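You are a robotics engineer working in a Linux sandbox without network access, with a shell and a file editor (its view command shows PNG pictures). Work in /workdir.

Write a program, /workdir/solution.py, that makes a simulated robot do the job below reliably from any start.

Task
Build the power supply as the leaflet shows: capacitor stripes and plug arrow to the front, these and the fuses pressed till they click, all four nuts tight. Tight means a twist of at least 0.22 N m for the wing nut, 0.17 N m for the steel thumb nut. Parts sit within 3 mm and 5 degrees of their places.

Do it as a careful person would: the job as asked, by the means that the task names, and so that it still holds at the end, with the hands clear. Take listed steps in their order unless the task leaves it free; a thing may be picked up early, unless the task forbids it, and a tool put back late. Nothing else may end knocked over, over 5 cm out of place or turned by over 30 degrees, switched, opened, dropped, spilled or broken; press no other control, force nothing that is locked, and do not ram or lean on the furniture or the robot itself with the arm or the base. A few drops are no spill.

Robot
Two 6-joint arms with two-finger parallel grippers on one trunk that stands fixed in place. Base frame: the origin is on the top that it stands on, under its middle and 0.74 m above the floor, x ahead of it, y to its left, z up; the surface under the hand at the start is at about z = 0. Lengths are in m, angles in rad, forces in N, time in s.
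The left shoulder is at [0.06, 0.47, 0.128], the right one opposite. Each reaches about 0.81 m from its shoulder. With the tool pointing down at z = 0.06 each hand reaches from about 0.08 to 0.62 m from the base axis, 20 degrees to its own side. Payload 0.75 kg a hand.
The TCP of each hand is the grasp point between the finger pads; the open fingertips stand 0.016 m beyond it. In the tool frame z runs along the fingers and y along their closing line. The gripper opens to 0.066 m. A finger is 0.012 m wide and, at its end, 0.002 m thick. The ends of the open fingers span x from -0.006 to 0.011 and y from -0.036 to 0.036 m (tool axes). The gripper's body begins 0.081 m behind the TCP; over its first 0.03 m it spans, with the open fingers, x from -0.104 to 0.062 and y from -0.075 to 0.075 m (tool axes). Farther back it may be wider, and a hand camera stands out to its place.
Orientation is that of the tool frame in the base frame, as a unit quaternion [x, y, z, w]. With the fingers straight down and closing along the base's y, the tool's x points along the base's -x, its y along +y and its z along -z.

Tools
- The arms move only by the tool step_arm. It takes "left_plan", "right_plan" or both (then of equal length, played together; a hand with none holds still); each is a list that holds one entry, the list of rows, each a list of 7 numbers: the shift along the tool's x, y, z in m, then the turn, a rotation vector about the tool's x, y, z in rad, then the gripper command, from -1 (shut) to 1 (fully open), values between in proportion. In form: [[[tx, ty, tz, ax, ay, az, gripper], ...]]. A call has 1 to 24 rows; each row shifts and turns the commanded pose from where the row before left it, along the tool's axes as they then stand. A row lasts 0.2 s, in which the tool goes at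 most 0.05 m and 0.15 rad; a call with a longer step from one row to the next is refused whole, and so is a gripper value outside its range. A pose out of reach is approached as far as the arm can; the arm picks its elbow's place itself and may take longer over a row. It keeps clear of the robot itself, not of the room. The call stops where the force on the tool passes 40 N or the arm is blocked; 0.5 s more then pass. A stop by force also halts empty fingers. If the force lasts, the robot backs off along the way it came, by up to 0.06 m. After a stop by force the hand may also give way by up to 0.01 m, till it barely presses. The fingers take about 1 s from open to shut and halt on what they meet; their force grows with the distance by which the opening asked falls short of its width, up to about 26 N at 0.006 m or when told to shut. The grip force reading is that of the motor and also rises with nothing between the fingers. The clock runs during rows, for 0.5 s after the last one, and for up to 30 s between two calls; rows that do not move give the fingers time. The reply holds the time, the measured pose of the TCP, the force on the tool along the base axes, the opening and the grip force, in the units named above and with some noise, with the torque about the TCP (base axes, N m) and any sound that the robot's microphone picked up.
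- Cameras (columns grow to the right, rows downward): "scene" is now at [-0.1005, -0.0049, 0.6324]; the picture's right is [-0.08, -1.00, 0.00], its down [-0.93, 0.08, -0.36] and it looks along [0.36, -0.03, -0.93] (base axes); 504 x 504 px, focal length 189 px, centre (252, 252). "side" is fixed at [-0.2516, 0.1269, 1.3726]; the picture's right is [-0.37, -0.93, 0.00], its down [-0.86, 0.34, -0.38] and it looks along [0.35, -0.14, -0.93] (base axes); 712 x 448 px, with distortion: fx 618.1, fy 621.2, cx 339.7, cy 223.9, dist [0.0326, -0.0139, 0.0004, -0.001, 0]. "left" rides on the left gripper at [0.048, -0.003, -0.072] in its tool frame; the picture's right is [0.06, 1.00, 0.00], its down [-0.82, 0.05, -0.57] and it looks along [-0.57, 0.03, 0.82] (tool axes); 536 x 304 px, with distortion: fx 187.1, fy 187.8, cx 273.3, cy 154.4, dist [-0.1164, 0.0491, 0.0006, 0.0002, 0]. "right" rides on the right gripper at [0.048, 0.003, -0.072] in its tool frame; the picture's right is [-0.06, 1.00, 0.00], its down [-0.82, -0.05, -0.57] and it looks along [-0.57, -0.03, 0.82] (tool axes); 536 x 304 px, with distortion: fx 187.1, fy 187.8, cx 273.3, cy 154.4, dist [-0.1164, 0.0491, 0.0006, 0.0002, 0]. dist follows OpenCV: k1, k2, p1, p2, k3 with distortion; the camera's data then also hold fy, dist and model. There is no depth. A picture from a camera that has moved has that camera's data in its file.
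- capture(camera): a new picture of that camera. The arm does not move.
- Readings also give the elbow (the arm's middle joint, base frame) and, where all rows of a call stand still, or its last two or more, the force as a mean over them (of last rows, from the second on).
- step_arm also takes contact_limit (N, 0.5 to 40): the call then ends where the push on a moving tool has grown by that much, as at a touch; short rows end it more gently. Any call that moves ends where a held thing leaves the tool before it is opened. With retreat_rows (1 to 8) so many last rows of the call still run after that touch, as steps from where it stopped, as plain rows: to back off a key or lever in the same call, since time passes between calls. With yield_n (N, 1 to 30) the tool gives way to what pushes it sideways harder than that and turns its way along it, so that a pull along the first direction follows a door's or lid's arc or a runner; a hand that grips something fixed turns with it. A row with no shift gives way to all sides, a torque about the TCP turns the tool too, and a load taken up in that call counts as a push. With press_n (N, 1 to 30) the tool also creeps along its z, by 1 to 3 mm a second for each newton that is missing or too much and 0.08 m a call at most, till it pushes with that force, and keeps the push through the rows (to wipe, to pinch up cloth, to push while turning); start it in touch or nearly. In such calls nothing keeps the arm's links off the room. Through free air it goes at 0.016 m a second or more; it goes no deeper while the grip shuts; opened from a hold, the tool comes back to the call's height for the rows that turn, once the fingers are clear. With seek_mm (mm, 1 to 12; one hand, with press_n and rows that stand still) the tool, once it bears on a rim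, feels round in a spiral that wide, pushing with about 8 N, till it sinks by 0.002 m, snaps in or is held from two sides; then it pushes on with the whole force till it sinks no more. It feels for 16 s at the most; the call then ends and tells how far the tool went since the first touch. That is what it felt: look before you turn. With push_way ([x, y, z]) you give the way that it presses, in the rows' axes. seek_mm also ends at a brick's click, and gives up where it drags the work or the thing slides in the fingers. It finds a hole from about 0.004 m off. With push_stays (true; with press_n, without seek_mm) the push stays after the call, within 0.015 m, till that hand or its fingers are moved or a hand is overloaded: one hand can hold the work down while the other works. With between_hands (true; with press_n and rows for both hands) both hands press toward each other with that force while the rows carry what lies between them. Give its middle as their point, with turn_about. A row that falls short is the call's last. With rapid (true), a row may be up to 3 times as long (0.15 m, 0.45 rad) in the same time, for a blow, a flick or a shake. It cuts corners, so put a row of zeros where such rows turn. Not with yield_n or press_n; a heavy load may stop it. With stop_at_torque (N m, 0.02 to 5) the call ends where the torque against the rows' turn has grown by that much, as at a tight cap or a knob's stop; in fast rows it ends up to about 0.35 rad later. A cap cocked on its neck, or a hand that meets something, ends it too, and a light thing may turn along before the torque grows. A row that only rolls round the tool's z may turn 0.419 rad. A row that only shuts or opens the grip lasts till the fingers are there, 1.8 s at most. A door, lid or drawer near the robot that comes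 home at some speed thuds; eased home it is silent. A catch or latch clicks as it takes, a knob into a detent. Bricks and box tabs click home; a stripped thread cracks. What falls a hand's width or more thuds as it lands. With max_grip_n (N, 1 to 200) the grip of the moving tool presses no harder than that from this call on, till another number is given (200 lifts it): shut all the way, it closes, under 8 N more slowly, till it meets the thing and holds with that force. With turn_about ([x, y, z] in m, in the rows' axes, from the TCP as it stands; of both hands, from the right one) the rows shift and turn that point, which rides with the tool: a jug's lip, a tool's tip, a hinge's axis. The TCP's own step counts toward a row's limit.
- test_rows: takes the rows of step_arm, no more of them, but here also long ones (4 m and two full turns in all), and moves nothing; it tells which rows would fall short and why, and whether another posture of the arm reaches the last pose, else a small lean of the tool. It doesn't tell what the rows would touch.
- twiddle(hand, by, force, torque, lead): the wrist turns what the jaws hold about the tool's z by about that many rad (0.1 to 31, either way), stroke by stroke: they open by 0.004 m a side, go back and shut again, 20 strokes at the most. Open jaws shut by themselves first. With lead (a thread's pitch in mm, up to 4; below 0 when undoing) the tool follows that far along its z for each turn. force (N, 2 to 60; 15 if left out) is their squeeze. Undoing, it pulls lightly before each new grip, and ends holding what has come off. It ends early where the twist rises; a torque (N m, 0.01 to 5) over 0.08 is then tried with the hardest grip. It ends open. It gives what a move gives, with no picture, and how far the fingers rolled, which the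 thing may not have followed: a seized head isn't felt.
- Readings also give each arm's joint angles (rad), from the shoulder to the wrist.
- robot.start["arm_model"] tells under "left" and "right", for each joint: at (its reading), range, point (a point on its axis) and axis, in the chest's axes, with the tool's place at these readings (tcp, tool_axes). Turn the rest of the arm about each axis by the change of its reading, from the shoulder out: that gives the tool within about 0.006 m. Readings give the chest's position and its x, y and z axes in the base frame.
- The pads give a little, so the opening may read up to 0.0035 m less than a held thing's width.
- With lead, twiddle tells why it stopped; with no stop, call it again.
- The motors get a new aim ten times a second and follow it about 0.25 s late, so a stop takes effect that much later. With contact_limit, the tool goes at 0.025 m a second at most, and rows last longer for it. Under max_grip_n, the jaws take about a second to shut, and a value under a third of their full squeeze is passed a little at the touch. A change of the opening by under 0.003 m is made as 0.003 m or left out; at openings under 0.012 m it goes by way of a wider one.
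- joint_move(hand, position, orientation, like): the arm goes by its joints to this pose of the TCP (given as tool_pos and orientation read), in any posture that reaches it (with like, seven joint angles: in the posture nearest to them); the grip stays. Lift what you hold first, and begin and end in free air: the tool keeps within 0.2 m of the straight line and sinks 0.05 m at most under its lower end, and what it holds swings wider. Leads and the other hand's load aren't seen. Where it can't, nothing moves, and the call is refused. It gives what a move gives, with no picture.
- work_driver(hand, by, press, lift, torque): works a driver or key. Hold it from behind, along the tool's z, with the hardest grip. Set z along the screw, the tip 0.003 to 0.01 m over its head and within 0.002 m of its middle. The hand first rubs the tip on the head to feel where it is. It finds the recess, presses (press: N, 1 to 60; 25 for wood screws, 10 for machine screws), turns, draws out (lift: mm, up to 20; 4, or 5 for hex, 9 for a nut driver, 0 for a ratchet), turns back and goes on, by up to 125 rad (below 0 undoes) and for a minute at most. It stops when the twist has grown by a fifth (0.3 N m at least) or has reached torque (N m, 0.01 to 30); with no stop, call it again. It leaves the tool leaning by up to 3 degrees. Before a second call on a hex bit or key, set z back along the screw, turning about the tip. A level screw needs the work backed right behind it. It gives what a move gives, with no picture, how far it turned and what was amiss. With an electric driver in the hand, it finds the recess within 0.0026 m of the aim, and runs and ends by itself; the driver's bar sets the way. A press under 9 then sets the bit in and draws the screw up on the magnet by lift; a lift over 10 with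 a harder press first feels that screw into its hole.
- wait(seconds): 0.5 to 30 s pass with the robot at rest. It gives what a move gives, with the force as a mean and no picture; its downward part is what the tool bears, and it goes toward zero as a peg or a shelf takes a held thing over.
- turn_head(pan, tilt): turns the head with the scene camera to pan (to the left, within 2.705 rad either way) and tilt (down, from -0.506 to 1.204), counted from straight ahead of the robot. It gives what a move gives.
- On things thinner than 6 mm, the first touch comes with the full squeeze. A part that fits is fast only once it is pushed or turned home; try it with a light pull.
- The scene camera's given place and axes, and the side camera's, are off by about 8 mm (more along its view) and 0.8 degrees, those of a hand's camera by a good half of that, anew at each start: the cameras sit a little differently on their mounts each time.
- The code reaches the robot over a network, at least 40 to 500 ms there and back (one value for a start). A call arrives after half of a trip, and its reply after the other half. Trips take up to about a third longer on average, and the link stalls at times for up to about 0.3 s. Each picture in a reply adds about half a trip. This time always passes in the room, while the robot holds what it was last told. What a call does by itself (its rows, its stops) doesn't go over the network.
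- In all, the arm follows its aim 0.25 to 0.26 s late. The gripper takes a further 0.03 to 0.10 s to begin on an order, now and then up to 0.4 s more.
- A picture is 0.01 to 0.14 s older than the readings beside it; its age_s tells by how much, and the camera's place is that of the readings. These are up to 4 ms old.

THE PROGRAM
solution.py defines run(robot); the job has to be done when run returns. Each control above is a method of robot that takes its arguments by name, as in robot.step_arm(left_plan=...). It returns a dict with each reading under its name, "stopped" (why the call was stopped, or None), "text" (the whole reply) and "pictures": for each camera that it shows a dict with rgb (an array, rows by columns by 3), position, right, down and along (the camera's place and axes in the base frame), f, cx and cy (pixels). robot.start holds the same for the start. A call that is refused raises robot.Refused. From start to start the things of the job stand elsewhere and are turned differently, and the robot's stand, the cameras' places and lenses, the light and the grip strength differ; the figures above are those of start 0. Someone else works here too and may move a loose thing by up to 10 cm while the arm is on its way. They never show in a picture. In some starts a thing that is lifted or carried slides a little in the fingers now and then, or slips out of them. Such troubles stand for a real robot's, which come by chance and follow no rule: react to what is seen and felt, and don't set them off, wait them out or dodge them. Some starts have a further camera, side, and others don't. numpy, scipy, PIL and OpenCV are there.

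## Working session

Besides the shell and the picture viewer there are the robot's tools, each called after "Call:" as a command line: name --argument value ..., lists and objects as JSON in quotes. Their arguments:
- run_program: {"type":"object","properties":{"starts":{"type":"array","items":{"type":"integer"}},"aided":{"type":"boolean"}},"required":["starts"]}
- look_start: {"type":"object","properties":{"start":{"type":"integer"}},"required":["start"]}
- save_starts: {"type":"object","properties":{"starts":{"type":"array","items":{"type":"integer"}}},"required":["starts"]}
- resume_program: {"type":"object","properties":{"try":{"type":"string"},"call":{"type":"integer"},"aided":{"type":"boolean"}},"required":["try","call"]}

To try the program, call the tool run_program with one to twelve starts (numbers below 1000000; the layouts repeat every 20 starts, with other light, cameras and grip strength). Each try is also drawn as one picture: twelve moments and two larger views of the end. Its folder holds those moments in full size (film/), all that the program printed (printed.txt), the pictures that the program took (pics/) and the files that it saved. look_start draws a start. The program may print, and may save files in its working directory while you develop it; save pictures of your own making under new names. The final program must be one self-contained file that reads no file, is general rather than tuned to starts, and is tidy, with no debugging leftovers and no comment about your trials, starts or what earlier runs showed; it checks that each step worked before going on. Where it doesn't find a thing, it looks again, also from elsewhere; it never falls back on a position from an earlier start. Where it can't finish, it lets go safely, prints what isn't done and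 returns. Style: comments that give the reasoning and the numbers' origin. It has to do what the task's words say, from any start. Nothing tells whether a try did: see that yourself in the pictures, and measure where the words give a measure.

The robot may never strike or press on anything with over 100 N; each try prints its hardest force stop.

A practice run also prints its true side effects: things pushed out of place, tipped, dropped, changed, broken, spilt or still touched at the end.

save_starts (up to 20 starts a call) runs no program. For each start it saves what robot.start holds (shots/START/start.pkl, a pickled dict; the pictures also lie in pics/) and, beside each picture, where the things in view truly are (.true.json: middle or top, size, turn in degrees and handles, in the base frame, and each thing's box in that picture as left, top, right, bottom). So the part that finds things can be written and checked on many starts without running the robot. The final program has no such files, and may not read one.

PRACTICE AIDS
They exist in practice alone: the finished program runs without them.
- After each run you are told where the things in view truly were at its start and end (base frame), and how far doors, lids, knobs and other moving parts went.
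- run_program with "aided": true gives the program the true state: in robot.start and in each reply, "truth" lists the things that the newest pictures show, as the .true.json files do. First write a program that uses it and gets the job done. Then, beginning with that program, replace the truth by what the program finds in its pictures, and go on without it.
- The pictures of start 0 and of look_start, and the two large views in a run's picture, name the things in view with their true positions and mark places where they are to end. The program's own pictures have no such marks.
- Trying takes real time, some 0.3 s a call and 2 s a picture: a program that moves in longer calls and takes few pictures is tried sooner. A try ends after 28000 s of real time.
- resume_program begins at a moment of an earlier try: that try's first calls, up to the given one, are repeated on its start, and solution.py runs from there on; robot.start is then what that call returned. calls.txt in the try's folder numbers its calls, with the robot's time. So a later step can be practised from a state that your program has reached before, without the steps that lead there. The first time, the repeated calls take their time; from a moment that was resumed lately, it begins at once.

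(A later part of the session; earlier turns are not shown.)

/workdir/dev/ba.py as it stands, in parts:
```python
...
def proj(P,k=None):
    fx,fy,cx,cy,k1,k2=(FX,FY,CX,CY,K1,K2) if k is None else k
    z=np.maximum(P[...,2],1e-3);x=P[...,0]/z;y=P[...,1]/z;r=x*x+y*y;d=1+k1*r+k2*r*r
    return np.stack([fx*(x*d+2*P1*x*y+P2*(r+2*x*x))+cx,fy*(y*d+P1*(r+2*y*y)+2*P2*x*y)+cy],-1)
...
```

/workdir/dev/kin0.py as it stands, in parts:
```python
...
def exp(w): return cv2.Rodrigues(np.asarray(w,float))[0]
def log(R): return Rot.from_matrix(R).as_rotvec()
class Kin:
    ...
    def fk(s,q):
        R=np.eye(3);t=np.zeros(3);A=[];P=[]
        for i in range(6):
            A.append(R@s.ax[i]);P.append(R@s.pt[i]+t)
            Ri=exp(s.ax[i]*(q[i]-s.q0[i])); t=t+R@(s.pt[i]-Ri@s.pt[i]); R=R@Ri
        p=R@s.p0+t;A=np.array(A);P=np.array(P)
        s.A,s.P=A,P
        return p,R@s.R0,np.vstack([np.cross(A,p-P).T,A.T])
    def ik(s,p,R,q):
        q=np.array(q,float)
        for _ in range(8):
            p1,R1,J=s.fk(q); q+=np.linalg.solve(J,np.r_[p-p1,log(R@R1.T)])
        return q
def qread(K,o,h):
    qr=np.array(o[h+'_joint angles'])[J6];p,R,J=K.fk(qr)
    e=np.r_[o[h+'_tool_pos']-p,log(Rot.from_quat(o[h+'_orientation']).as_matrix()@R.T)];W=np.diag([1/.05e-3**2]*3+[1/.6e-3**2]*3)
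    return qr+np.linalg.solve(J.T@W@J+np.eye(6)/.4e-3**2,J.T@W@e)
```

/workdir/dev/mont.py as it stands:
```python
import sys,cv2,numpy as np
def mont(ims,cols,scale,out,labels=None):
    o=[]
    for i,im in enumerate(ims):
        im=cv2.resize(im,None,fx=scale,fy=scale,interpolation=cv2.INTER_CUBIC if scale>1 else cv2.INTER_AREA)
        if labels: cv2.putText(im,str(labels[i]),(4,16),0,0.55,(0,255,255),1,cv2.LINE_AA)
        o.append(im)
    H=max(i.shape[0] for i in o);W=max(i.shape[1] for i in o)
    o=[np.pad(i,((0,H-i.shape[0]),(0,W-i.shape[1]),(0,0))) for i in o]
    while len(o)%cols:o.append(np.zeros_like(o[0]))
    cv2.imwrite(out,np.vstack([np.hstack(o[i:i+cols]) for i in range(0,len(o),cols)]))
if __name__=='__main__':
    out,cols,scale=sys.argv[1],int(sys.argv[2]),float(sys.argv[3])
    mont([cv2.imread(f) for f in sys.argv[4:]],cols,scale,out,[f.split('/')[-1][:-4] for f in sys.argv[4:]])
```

View /tmp/geo_left.png

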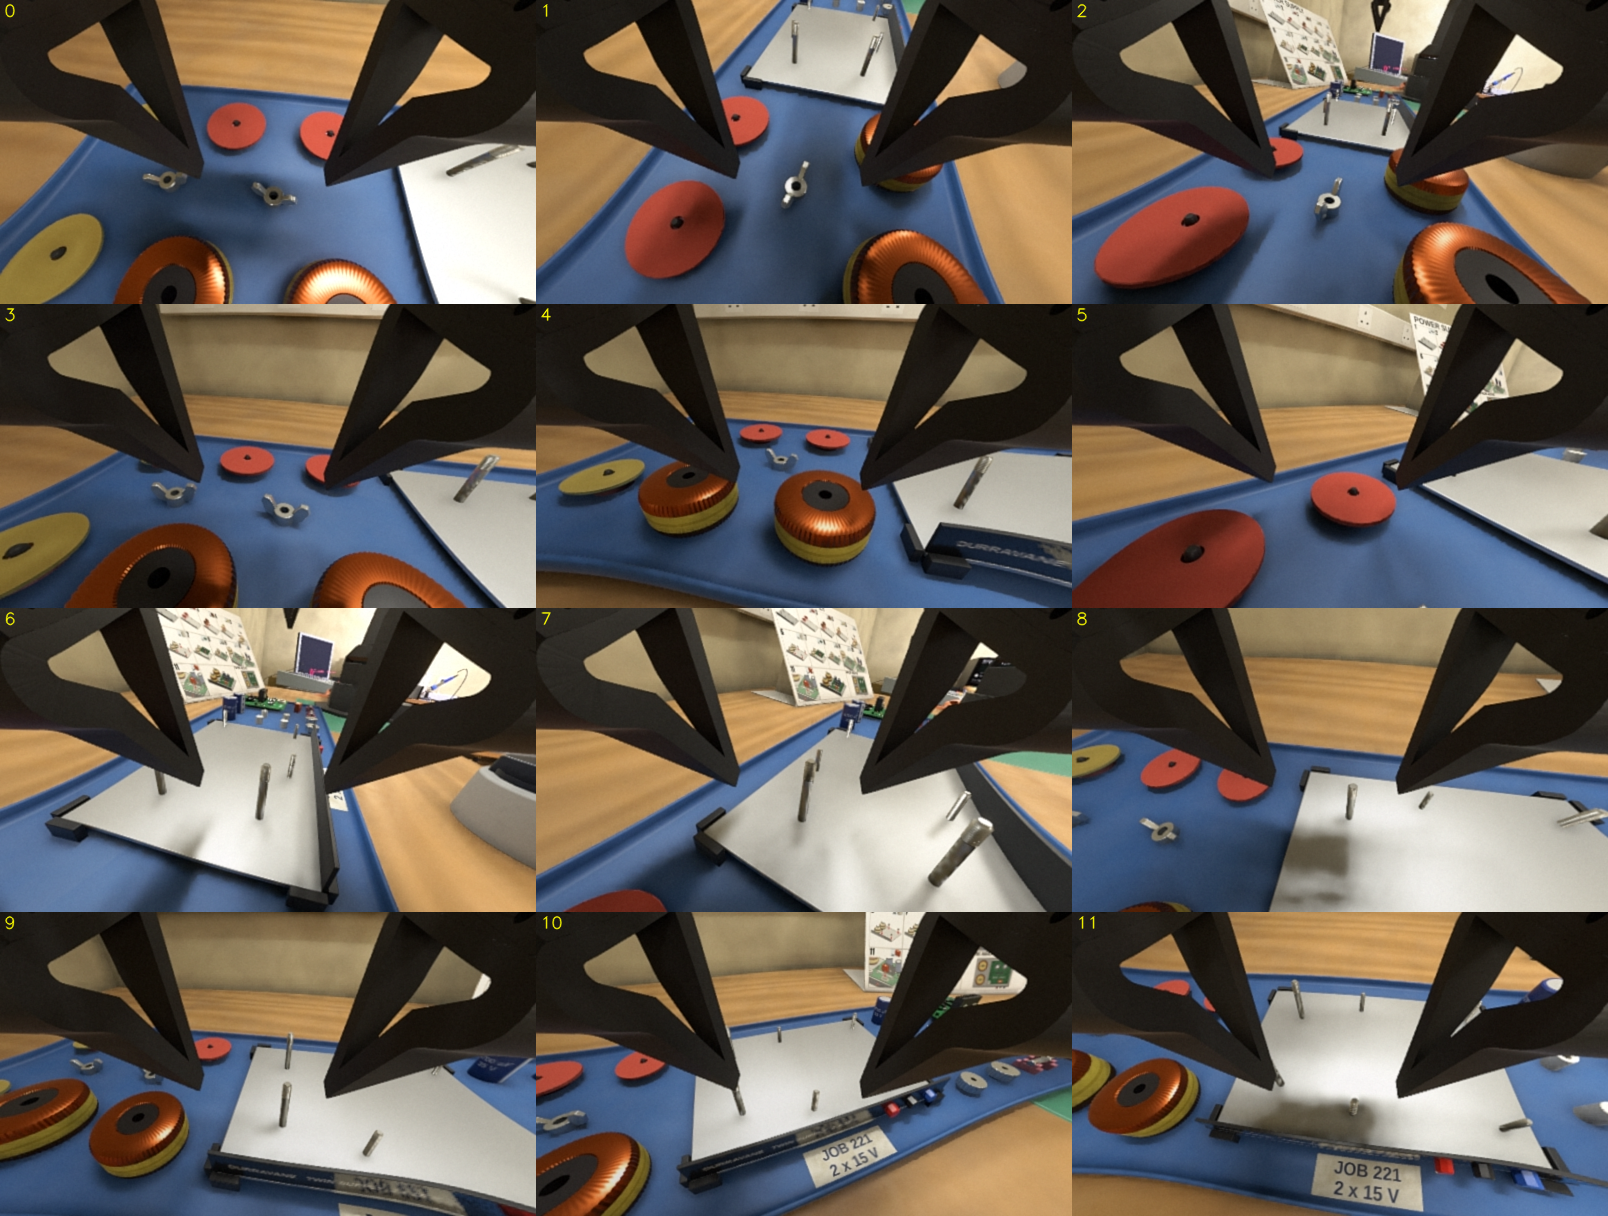

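View /tmp/geo_right.png

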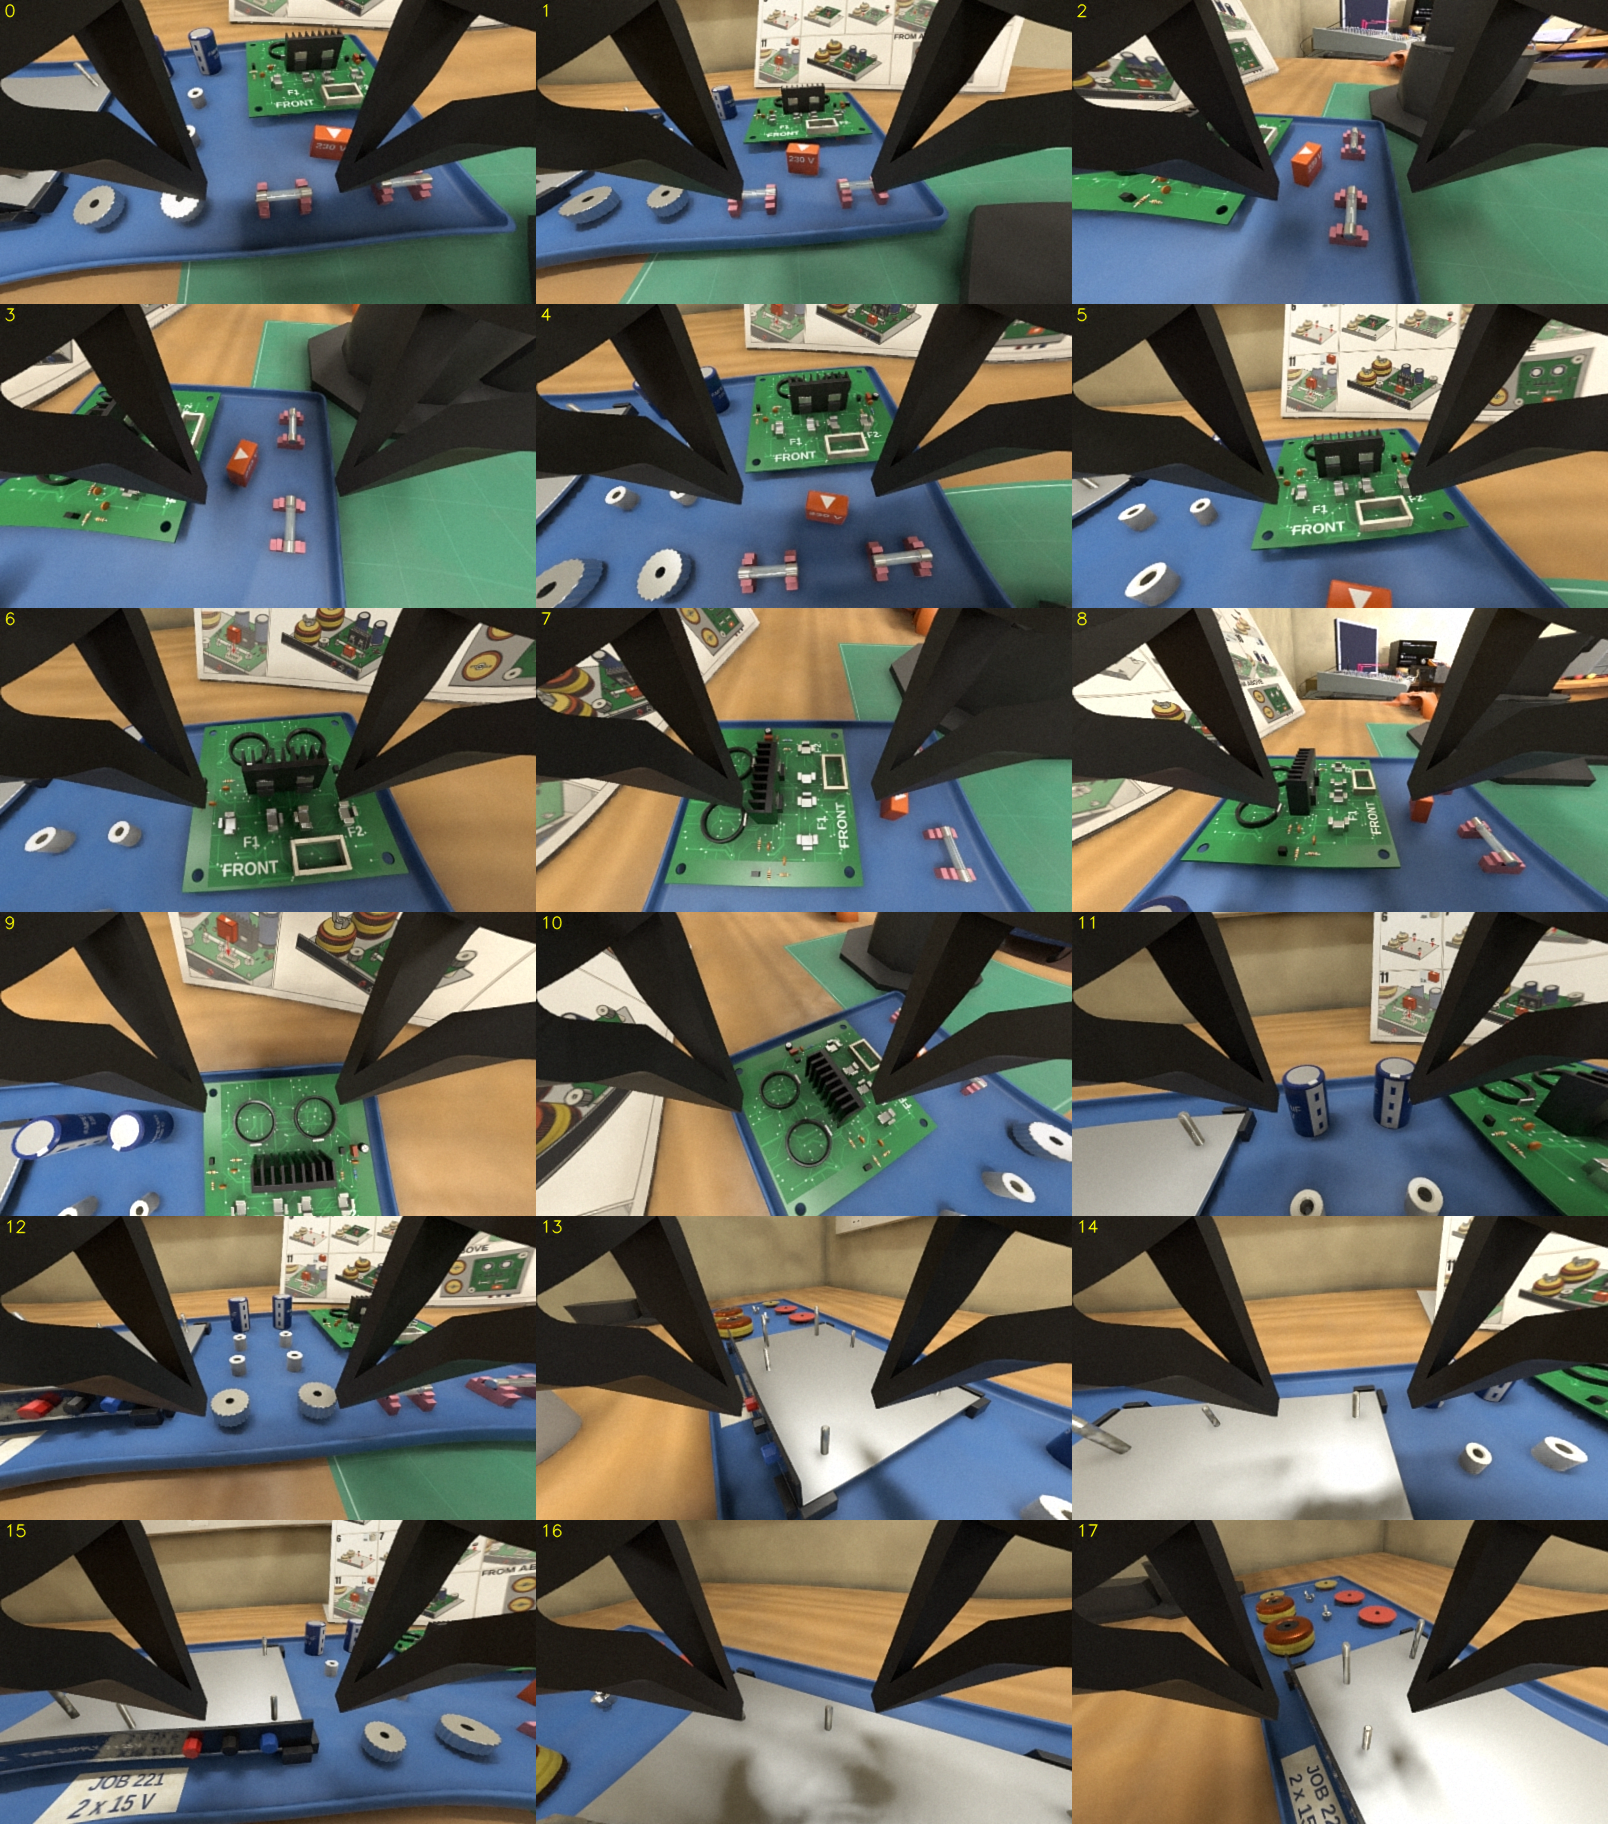

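```bash
cd /workdir && export OMP_NUM_THREADS=1 OPENBLAS_NUM_THREADS=1 && cat > /tmp/k1.py <<'E'
import sys;sys.path.insert(0,'/workdir/dev')
from kin0 import *
for run in('006_start1','006_start3'):
  st,L=pickle.load(open(f'runs/{run}/log.pkl','rb'))
  for h in('left','right'):
    K=Kin(st,h);X=[];Y=[]
    for e in L:
        if e['h']!=h or e['kind']!='go' or e.get('tag') not in('step','press'):continue
        o=e['o']
        if o['stopped']:break
        q=qread(K,o,h);qc=K.ik(e['cp'],e['cR'],q);p,R,J=K.fk(q)
        tau=J.T@np.r_[o[h+'_contact_force'],o[h+'_torque']]
        X.append(qc-q);Y.append(tau)
        if run=='006_start1' and h=='right':print(e['tag'],((qc-q)*1e3).round(1),tau.round(2),o[h+'_contact_force'],(p*1e3).round(1))
    X=np.array(X);Y=np.array(Y)
    print(run,h,[(np.polyfit(X[:,j],Y[:,j],1).round(2).tolist(),np.corrcoef(X[:,j],Y[:,j])[0,1].round(2).item()) for j in range(6)])
E
python3 /tmp/k1.py
```

```text
006_start1 left [([31.61, 0.06], 0.23), ([-151.52, -2.95], -0.75), ([-126.37, -1.08], -0.68), ([-6.97, 0.03], -0.15), ([-69.8, 0.03], -0.76), ([-3.04, -0.0], -0.48)]
step [ -0.3  -3.  -13.6   2.4   1.8  -1.2] [-0.47  0.31  0.96 -0.27  0.53 -0.01] [-0.4, -3.2, -0.6] [262.6 -56.9  92.8]
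step [  0.8  -2.8 -11.8   3.7   3.9   0.4] [-0.26 -0.05  0.42 -0.12  0.33  0.02] [-0.3, -1.8, 0.2] [262.6 -56.9  91.4]
step [ 1.8 -2.4 -9.5  4.9  5.   1.9] [-0.28 -0.61 -0.24 -0.14  0.19 -0.01] [0.4, -0.6, 1.6] [262.5 -57.   90.3]
step [  2.1  -4.7 -10.9   5.2   4.2  -0.1] [0.09 0.13 0.54 0.   0.29 0.  ] [-1.0, -1.6, -0.3] [261.3 -58.2  86.9]
step [ 2.2 -2.3 -9.   6.4  5.8  1.2] [ 0.08 -0.2  -0.18 -0.02 -0.01 -0.02] [0.0, 0.3, 0.5] [260.9 -58.   86.6]
step [ 2.8 -5.5 -7.1  3.2  2.9  2.9] [-0.45 -0.4  -0.13 -0.25  0.05 -0.02] [0.7, -0.9, 0.8] [259.4 -58.6  83.8]
step [ 3.4 -4.2 -5.   4.3  4.   4.4] [-0.05 -0.56 -0.26 -0.02  0.12  0.01] [0.0, -0.2, 1.4] [259.1 -58.6  83.1]
step [ 4.3 -7.4 -2.8  0.5  2.   5.7] [-0.05 -0.39  0.17 -0.11  0.24 -0.02] [-0.6, -1.6, 0.8] [257.7 -58.9  80.3]
step [ 0.5 -9.8 -5.2  1.9 -2.5 -1. ] [-0.29  0.43  1.05 -0.09  0.53  0.01] [-0.8, -3.1, -0.8] [256.8 -59.3  80.5]
step [ -0.6 -12.6  -7.2  -0.1   2.3  -2.5] [ 0.12 -0.47 -0.65  0.03 -0.19 -0.03] [0.5, 1.5, 1.1] [257.2 -58.1  80.5]
step [ -1.5 -15.5  -9.3  -1.6  -1.9  -4. ] [0.28 0.41 0.9  0.12 0.39 0.01] [-1.7, -2.1, -0.9] [257.  -58.6  80.6]
step [ -2.5 -18.9  -9.1   2.2  -5.1  -6.7] [ 0.01  0.6   1.05  0.    0.52 -0.01] [-1.1, -2.3, -1.0] [258.  -58.8  81. ]
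step [ -2.3 -22.  -11.4  -1.2  -1.3  -4.3] [ 0.11  0.37  0.21  0.1   0.06 -0.01] [-0.1, 0.3, -0.6] [258.6 -58.   80.8]
step [ -3.8 -25.4  -6.6  -1.1  -3.   -6.1] [0.1  0.54 0.87 0.11 0.36 0.04] [-1.2, -1.8, -1.1] [259.5 -56.3  82.5]
step [ -4.7 -28.3  -8.7  -0.6  -4.4  -7.7] [ 0.46  0.77  0.44  0.2   0.03 -0.01] [-0.8, 0.6, -1.5] [259.9 -56.5  82.5]
step [ -2.4 -31.4  -9.8  -1.9  -3.6  -6.1] [-0.16  0.74  0.03  0.   -0.27  0.03] [1.0, 1.4, -1.6] [261.6 -56.5  82.7]
step [ -2.8 -33.8 -12.5  -2.8  -3.6   1.2] [ 0.14  0.77 -0.04  0.11 -0.34  0.02] [0.6, 2.0, -1.7] [262.  -56.6  82.8]
step [ -3.2 -31.8  -9.4  -0.6   0.    1.5] [-0.23  0.65 -0.8  -0.13 -0.84  0.01] [2.5, 4.0, -1.6] [264.1 -54.6  86.5]
step [ -3.5 -31.  -11.5  -1.9  -1.3   0.9] [-0.03  0.34 -0.44 -0.1  -0.41 -0.04] [1.3, 2.3, -0.7] [264.5 -54.6  88.2]
step [ -3.8 -34.4 -12.1   1.6  -1.3  -0.2] [ 0.16  1.08  0.51  0.09 -0.06 -0.  ] [0.0, 0.8, -2.2] [266.  -54.6  88.4]
step [ -3.6 -36.8  -8.3   0.4  -4.9  -1.3] [ 0.33  0.39  0.02  0.19 -0.24  0.04] [-0.4, 1.0, -1.1] [267.1 -53.7  90.4]
step [ -1.4 -33.   -9.3  -3.8  -1.9   3.9] [ 0.07  0.56 -0.52 -0.04 -0.61 -0.01] [1.4, 3.1, -1.3] [268.6 -52.9  93.8]
step [ -1.2 -35.5 -10.1  -0.7  -2.9   4.4] [-0.37  0.68  0.05 -0.11 -0.26  0.04] [1.3, 1.0, -1.5] [270.1 -53.1  94.4]
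step [ -2.  -36.9  -6.4  -2.4  -7.2   2.3] [ 0.28  0.93  0.12  0.17 -0.42 -0.01] [0.2, 1.7, -2.3] [270.6 -52.1  96.8]
step [ -1.2 -30.3  -4.9  -1.   -5.5   3.8] [-0.24  0.32 -1.05 -0.06 -0.89  0.04] [2.6, 4.2, -0.8] [270.5 -52.1  98.3]
step [ -0.2 -27.3  -3.3  -1.3  -1.    0.7] [ 0.2   0.2  -0.92 -0.   -0.78 -0.03] [1.5, 3.8, -0.6] [270.4 -51.5  98.2]
step [  0.5 -24.4  -5.9   0.1   0.8   2.1] [ 0.37 -0.06 -1.22  0.12 -0.85 -0.01] [1.4, 4.5, 0.0] [269.7 -52.5  96.8]
step [  1.4 -21.4  -5.6   1.8   2.4   3.6] [ 0.05 -0.48 -1.18 -0.04 -0.64 -0.03] [1.5, 3.1, 0.9] [269.5 -52.9  96.3]
step [ -0.6 -17.5  -7.8   3.5   3.8   1.4] [-0.06  0.29 -0.22 -0.02 -0.37 -0.02] [0.8, 1.2, -0.9] [267.8 -53.4  95.5]
step [  0.6 -14.5  -5.8   0.1   0.4   2.7] [-0.21  0.23  0.2  -0.16 -0.   -0.02] [0.3, -0.5, -0.6] [266.6 -53.9  95.5]
step [  1.5 -11.1  -6.8   1.5   5.2   4.2] [-0.19 -0.57 -0.79 -0.11 -0.27 -0.02] [1.2, 1.4, 1.3] [266.5 -54.   94.8]
step [ 2.4 -8.8 -4.5  2.8  0.2  5.7] [ 0.13 -0.1   0.47 -0.01  0.42 -0.02] [-1.1, -1.7, 0.4] [265.8 -55.1  94.6]
step [ 3.3 -6.5 -2.9  2.   2.6 -1.3] [ 0.46 -0.6  -0.36  0.17  0.01  0.  ] [-0.9, 0.4, 1.3] [265.4 -54.8  94.2]
step [ 0.5 -6.1 -4.6  4.   2.  -5.1] [-0.05 -0.43 -0.17 -0.01  0.02 -0.01] [-0.1, -0.5, 0.8] [263.2 -55.5  91.9]
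step [ 1.1 -5.  -6.8  5.4  3.3 -3.7] [-0.31 -0.82 -0.94 -0.13 -0.27 -0.01] [1.4, 1.3, 1.8] [262.5 -56.5  89.9]
step [ 1.5 -2.5 -5.1  6.4  4.4 -2.4] [-0.   -0.44 -0.31 -0.09 -0.01 -0.06] [0.2, 0.1, 1.0] [262.1 -56.6  89.6]
step [ 2.6 -6.  -2.4  2.6  1.3 -1. ] [ 0.04 -0.32  0.11  0.01  0.2  -0.01] [-0.6, -1.1, 0.7] [260.7 -57.   86.8]
step [ 0.4 -6.3 -5.   5.   2.4 -4. ] [-0.15 -0.09  0.29 -0.08  0.22  0.  ] [-0.3, -1.4, 0.2] [258.9 -57.8  84. ]
step [ 1.4 -4.4 -2.8  6.3  1.7 -2.5] [-0.01 -0.72 -0.21 -0.05  0.24 -0.01] [-0.3, -0.7, 1.8] [258.7 -58.2  83.6]
step [ 2.2 -6.8 -1.1  2.1 -0.8 -1.2] [ 0.07 -0.02  0.37 -0.    0.26  0.  ] [-0.8, -1.3, 0.1] [257.1 -58.7  81.1]
step [ -0.2 -31.7  -9.9  -4.3  -2.4  -1.2] [-0.18  1.03  0.49 -0.04 -0.05  0.01] [0.6, 0.4, -2.1] [262.2 -56.6  82.6]
press [ 0.4 -3.2 -5.4 -0.6  2.  -3.1] [-0.   -0.91 -0.81  0.01 -0.13  0.  ] [0.5, 1.0, 2.0] [264.4 -54.4  57. ]
press [ 0.5 -0.7 -7.6 -0.4  2.8 -3.1] [-0.34 -0.52 -0.25 -0.08  0.13  0.03] [0.6, -0.3, 1.4] [264.3 -54.8  47.6]
press [ 0.6 -4.4 -2.  -0.6 -1.3 -3.1] [-0.13 -0.27 -0.    0.02  0.15  0.07] [-0.1, -0.5, 0.8] [264.6 -54.2  37.4]
press [ 0.5 -4.9 -1.9 -0.1  0.7 -4.5] [-0.19 -0.5  -0.2  -0.03  0.13  0.05] [0.2, -0.3, 1.3] [264.8 -54.   32.2]
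press [ 0.4 -4.5  1.1 -0.1 -2.7 -4.5] [ 0.   -2.88 -1.48  0.02  0.23 -0.  ] [-0.2, -0.4, 6.6] [264.9 -53.6  28.2]
press [ 0.3  5.6  2.2 -0.3 -9.6 -4.5] [-0.04 -6.36 -2.56  0.02  1.01  0.05] [-1.6, -3.2, 15.1] [264.8 -53.6  28.2]
press [  0.2  16.8   1.6  -0.  -15.   -4.6] [ 0.19 -9.17 -2.47  0.06  2.32  0.05] [-4.7, -8.4, 22.7] [264.8 -53.7  28.2]
press [  0.3  27.1   2.3   0.  -21.2  -4.6] [ -0.55 -12.64  -3.42  -0.15   3.12   0.09] [-5.0, -12.4, 31.2] [264.9 -53.6  28.2]
006_start1 right [([-24.64, -0.03], -0.22), ([-118.74, -2.21], -0.7), ([-137.19, -1.13], -0.6), ([-12.5, -0.01], -0.32), ([-81.93, 0.02], -0.6), ([-2.52, 0.0], -0.31)]
006_start3 left [([-5.52, -0.03], -0.04), ([-144.87, -3.06], -0.73), ([-157.65, -1.08], -0.78), ([-16.33, -0.01], -0.33), ([-72.74, -0.11], -0.78), ([-1.94, 0.0], -0.27)]
006_start3 right [([-33.65, -0.03], -0.38), ([-152.53, -2.65], -0.75), ([-94.82, -1.0], -0.54), ([-21.07, 0.01], -0.4), ([-90.88, -0.0], -0.84), ([-1.73, -0.0], -0.2)]
```

```bash
cd /workdir && export OMP_NUM_THREADS=1 OPENBLAS_NUM_THREADS=1 && cat > /tmp/k1.py <<'E'
import sys;sys.path.insert(0,'/workdir/dev')
from kin0 import *
for run in('006_start1','006_start3','006_start4'):
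  st,L=pickle.load(open(f'runs/{run}/log.pkl','rb'))
  for h in('left','right'):
    K=Kin(st,h);print(run,h);n=0
    for e in L:
        if e['h']!=h or e['kind']!='go' or e.get('tag') not in('press',):continue
        o=e['o'];n+=1
        if o['stopped']:break
        if n<3:continue
        q=qread(K,o,h);qc=K.ik(e['cp'],e['cR'],q);p,R,J=K.fk(q)
        tau=J.T@np.r_[o[h+'_mean force'],o[h+'_torque']]
        print(((qc-q)*1e3).round(1),tau.round(2),o[h+'_mean force'],o[h+'_torque'],(p*1e3).round(1))
print(o['text'])
E
python3 /tmp/k1.py
```

```text
006_start1 left
[-0.3 -6.4  0.1  1.7 -5.1 -3.2] [ 0.06 -0.68 -0.48  0.05  0.02  0.02] [0.12, -0.64, 1.54] [0.12, 0.07, 0.02] [264.5  21.5  36.9]
[ -0.2 -10.1   1.    2.1  -5.8  -3.2] [ 0.01 -0.6  -0.19  0.02  0.2   0.02] [-0.19, 0.26, 1.55] [0.12, 0.06, 0.02] [264.5  21.8  30.3]
[ 0.4 -5.7 -1.   1.5 -4.7 -3. ] [ 0.05 -0.75 -0.53  0.03  0.03 -0.01] [0.23, -0.68, 1.72] [0.14, 0.09, -0.01] [264.7  21.9  26.9]
[  0.1  -0.1   4.3   2.1 -15.   -3.1] [-0.03 -6.22 -2.63  0.01  0.84 -0.01] [-1.09, 2.58, 13.69] [0.21, 0.13, -0.01] [264.7  21.7  26.1]
[  0.3   8.1   7.6   1.7 -24.3  -3. ] [-0.06 -8.09 -2.39 -0.01  1.85 -0.  ] [-3.08, 7.05, 18.57] [0.25, 0.13, 0.0] [264.8  21.6  26.1]
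[  0.1  18.2   8.5   1.8 -26.4  -3.1] [  0.   -10.33  -3.39  -0.     2.02  -0.  ] [-3.63, 7.95, 23.28] [0.25, 0.12, 0.0] [265.1  20.7  26.3]
[  0.1  28.5   8.    1.7 -31.8  -3.1] [ -0.03 -13.57  -4.17  -0.04   2.92   0.02] [-5.14, 11.3, 30.98] [0.44, 0.16, 0.02] [265.1  20.7  26.3]
006_start1 right
[ 0.6 -4.4 -2.  -0.6 -1.3 -3.1] [-0.22 -0.58 -0.48 -0.01 -0.06  0.07] [0.55, 0.39, 1.26] [-0.04, 0.04, -0.07] [264.6 -54.2  37.4]
[ 0.5 -4.9 -1.9 -0.1  0.7 -4.5] [ 0.01 -0.59 -0.46  0.05 -0.02  0.05] [0.13, 0.56, 1.36] [-0.08, 0.04, -0.05] [264.8 -54.   32.2]
[ 0.4 -4.5  1.1 -0.1 -2.7 -4.5] [-0.09 -2.   -0.93 -0.01  0.26 -0.  ] [-0.08, -0.61, 4.73] [-0.11, 0.08, 0.0] [264.9 -53.6  28.2]
[ 0.3  5.6  2.2 -0.3 -9.6 -4.5] [-0.01 -6.51 -2.68  0.03  0.98  0.05] [-1.59, -3.06, 15.39] [-0.26, 0.12, -0.05] [264.8 -53.6  28.2]
[  0.2  16.8   1.6  -0.  -15.   -4.6] [ 0.04 -9.38 -2.67  0.01  2.25  0.05] [-4.29, -8.26, 23.09] [-0.39, 0.13, -0.05] [264.8 -53.7  28.2]
[  0.3  27.1   2.3   0.  -21.2  -4.6] [ -0.25 -12.79  -3.36  -0.03   3.23   0.09] [-5.81, -12.58, 31.62] [-0.46, 0.21, -0.09] [264.9 -53.6  28.2]
006_start3 left
[-1.3 -6.  -0.8  1.7 -4.9 -3.5] [ 0.15 -0.86 -0.55  0.03  0.03 -0.01] [-0.07, -0.51, 1.89] [0.11, 0.03, -0.01] [264.   21.5  36.8]
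[-1.3 -7.4 -1.5  1.7 -3.8 -3.5] [ 0.12 -0.9  -0.67  0.01 -0.09  0.  ] [0.09, -0.78, 1.81] [0.07, -0.01, 0.0] [263.9  21.6  30.9]
[ -1.3  -2.4   2.5   1.9 -11.7  -3.6] [ 0.03 -3.85 -1.54  0.    0.64 -0.02] [-0.85, 1.8, 8.67] [0.2, 0.1, -0.02] [264.   21.5  29.5]
[ -1.4   4.7   7.8   2.  -22.8  -3.6] [-0.04 -7.91 -2.42 -0.05  1.77 -0.03] [-2.86, 6.65, 18.08] [0.27, 0.11, -0.03] [264.   21.4  29.5]
[ -1.1  14.6   8.2   1.7 -28.5  -2.1] [ -0.11 -10.32  -2.78  -0.08   2.53  -0.01] [-4.35, 10.17, 23.74] [0.28, 0.1, -0.01] [264.1  21.4  29.5]
[ -1.   23.3  10.5   1.6 -36.9  -1.6] [ -0.09 -13.46  -3.39  -0.09   3.51   0.01] [-6.18, 13.99, 31.24] [0.42, 0.12, 0.01] [264.2  21.3  29.4]
006_start3 right
[-3.3 -4.7 -1.2  1.7 -2.5 -0.6] [ 0.11 -0.84 -0.56  0.01  0.06 -0.03] [0.07, 0.55, 2.05] [-0.15, 0.06, 0.03] [263.3 -53.6  37.5]
[-3.3 -6.5 -0.9  1.5 -1.7 -0.6] [ 0.1  -0.65 -0.49  0.01  0.    0.01] [0.05, 0.62, 1.54] [-0.12, 0.02, -0.01] [263.3 -53.6  31.8]
[-2.9 -2.8  1.1  1.7 -7.2 -0.5] [ 0.1  -4.01 -1.66 -0.03  0.63 -0.04] [-1.0, -1.74, 9.54] [-0.21, 0.06, 0.04] [263.5 -53.7  29. ]
[ -2.9   6.8   3.2   1.5 -15.3  -0.5] [-0.05 -7.36 -2.8  -0.02  1.26  0.03] [-2.07, -4.34, 17.51] [-0.26, 0.1, -0.03] [263.5 -53.7  29. ]
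[ -2.8  16.9   3.9   1.5 -21.9   0.2] [ 0.06 -9.71 -2.83 -0.01  2.25 -0.02] [-4.27, -8.54, 23.73] [-0.31, 0.13, 0.02] [263.5 -53.7  28.9]
[ -2.6  26.3   6.4   1.5 -30.9   0.3] [  0.13 -13.14  -3.36   0.03   3.34  -0.01] [-6.68, -13.06, 32.39] [-0.38, 0.18, 0.01] [263.6 -53.7  28.9]
006_start4 left
[-1.5 -8.2  1.6  1.2 -6.6 -4.9] [ 0.04 -0.9  -0.72  0.01 -0.08 -0.  ] [0.36, -1.0, 1.89] [0.12, 0.05, 0.0] [263.9  21.2  36.4]
[-1.7 -7.6  1.2  1.2 -5.4 -4.9] [-0.02 -0.93 -0.8   0.06 -0.13  0.02] [0.53, -1.18, 1.89] [0.09, 0.1, 0.02] [263.9  21.   31.6]
[ -1.8  -5.9   4.7   1.3 -10.9  -5. ] [ 0.11 -2.86 -1.59  0.04  0.16 -0.03] [-0.02, -0.34, 6.15] [0.17, 0.11, -0.03] [263.9  20.9  28.4]
[ -1.3   1.6  10.1   1.9 -19.4  -4.9] [ 0.04 -6.88 -3.21  0.04  0.69  0.06] [-1.01, 1.73, 14.87] [0.25, 0.09, 0.06] [264.5  20.4  28.6]
[ -1.5  11.4  11.3   1.6 -19.4  -4.9] [ 0.24 -9.   -3.98  0.04  1.03  0.01] [-1.94, 3.06, 19.54] [0.32, 0.08, 0.01] [265.   19.   28.8]
[ -1.4  18.6  15.9   1.3 -23.2  -4.9] [  0.07 -10.97  -4.51  -0.02   1.5    0.01] [-2.5, 5.13, 24.05] [0.4, 0.12, 0.01] [265.6  17.6  28.6]
[ -1.4  27.9  18.2   1.6 -26.9  -4.9] [  0.12 -14.24  -5.75  -0.04   1.96   0.02] [-3.58, 7.2, 31.13] [0.47, 0.1, 0.02] [266.1  16.7  28.8]
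[ -1.   36.2  21.2   1.  -28.   -7.1] [  0.07 -15.52  -5.96   0.01   2.32   0.08] [-4.43, 9.02, 34.07] [0.5, 0.14, 0.08] [266.9  15.1  28.8]
006_start4 right
[-2.3 -8.8  4.7  2.5 -4.7 -4.2] [-0.16 -0.78 -0.68 -0.02 -0.08  0.03] [0.7, 0.79, 1.73] [-0.1, 0.07, -0.03] [264.4 -52.9  37.2]
[-1.8 -6.  -0.3  1.1 -2.2 -2.5] [ 0.03 -0.81 -0.73 -0.05 -0.14 -0.02] [0.45, 0.96, 1.67] [-0.08, -0.01, 0.02] [263.9 -53.7  32.1]
[-1.6 -2.1  4.5  1.4 -9.  -2.5] [-0.05 -4.63 -2.25 -0.02  0.43 -0.  ] [-0.47, -1.2, 10.58] [-0.14, 0.07, 0.0] [264.3 -53.2  30.2]
[ -1.    6.5   8.   -0.8 -13.7  -1.1] [-0.08 -7.78 -3.49 -0.08  0.86 -0.02] [-1.29, -3.12, 17.84] [-0.19, 0.05, 0.02] [264.7 -52.2  30.2]
[ -1.   16.6   9.5  -0.8 -19.4  -1.1] [-0.01 -9.7  -3.93 -0.1   1.45 -0.01] [-2.41, -5.03, 22.77] [-0.37, 0.07, 0.01] [264.9 -51.8  30.2]
[ -1.2  24.8  14.3  -0.1 -25.7  -4. ] [  0.15 -12.52  -4.77  -0.02   2.11   0.04] [-4.0, -7.25, 29.68] [-0.53, 0.13, -0.04] [265.5 -50.7  30.3]
[ -0.9  33.2  18.3  -0.2 -31.   -6.1] [ -0.19 -15.96  -6.08  -0.15   2.65   0.06] [-4.44, -9.69, 37.76] [-0.67, 0.17, -0.06] [266.2 -49.6  30.3]
time_s: 342.9
left_tool_pos: [0.2697, 0.2695, 0.2213]
left_orientation: [0.001, 1.0, -0.017, 0.005]
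left_contact_force: [-0.9, -0.4, -0.3]
left_torque: [-0.06, -0.07, 0.03]
left_grip_width: 0.0
left_gripper_force: 0.1
left_joint angles: [0.75, -0.248, 0.0, 1.861, 0.017, 1.499, 0.749]
left_elbow: [0.0481, 0.481, 0.4331]
right_tool_pos: [0.2641, -0.0488, 0.0304]
right_orientation: [-0.705, 0.709, 0.004, 0.01]
right_contact_force: [-0.2, 0.7, -0.3]
right_torque: [0.0, 0.03, -0.03]
right_grip_width: 0.0
right_gripper_force: 0.0
right_joint angles: [1.119, 0.496, 0.0, 1.536, 0.0, 1.091, -0.449]
right_elbow: [0.1448, -0.294, 0.3629]
right joints allow a turn about the tool's z of: [3.491, -2.618]
chest position: [0.0, 0.0001, 0.128]
chest axes: [[1.0, 0.0, 0.0], [0.0, 1.0, 0.0], [0.0, 0.0, 1.0]]
head pan, tilt: [-0.038, 0.871]
stops so far: 2, the hardest at 49 N
stopped in row 2 (right hand): the force on the tool passed its limit at 48 N (the readings are from after the stop); the commanded pose is now the measured one
```

```bash
cd /workdir && export OMP_NUM_THREADS=1 OPENBLAS_NUM_THREADS=1 && cat > /tmp/f1.py <<'E'
import sys;sys.path.insert(0,'/workdir/dev')
from ba import *
from mont import mont
A=pickle.load(open('dev/A3.pkl','rb'))
# visual hull of the +y finger (mirror for the other), finger frame: y measured from the inner face at opening/2
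xs=np.arange(-40,40,.5);ys=np.arange(-6,50,.5);zs=np.arange(-80,22,.5)
X,Y,Z=np.meshgrid(xs,ys,zs,indexing='ij');P0=np.stack([X,Y,Z],-1).astype(np.float32)
ims=[];out={}
for k in A:
    if k[0]!=6: continue
    for r in A[k]:
        if r['e']['tag']!='finger':continue
        C=r['C'];x=r['x'];Rm=exp(x[9:12])@C.Rm;cm=C.cm+x[6:9];w=r['e']['o'][k[2]+'_grip_width']*1e3
        im=r['e']['pic']['rgb'];sc=4
        o=cv2.resize((255*(im[...,::-1]/255.)**.55).astype(np.uint8),None,fx=sc,fy=sc,interpolation=cv2.INTER_CUBIC)
        for sg in(1,-1):
            for z in(16,0,-16):
              for xx in(-6,0,6):
                u=(proj((np.array([xx,sg*w/2,z])-cm)@Rm)+.5)*sc-.5;cv2.circle(o,(int(u[0]+.5),int(u[1]+.5)),2,(0,0,255) if xx else (0,255,0),-1)
        if 10<w<40: ims.append(np.ascontiguousarray(o[90*sc:190*sc,215*sc:335*sc][::-1,::-1]))
    print(k,x[6:9])
mont(ims,4,1,'/tmp/f.png')
E
python3 /tmp/f1.py
```

```text
(6, 1, 'left') [ 3.016  0.59  -0.23 ]
(6, 1, 'right') [-6.401  5.41   0.685]
(6, 3, 'left') [-1.322  1.005  9.244]
(6, 3, 'right') [ 2.432 -2.751 -6.762]
(6, 4, 'left') [ 0.816 -0.117  1.473]
(6, 4, 'right') [ 2.156 -0.723  2.499]
```

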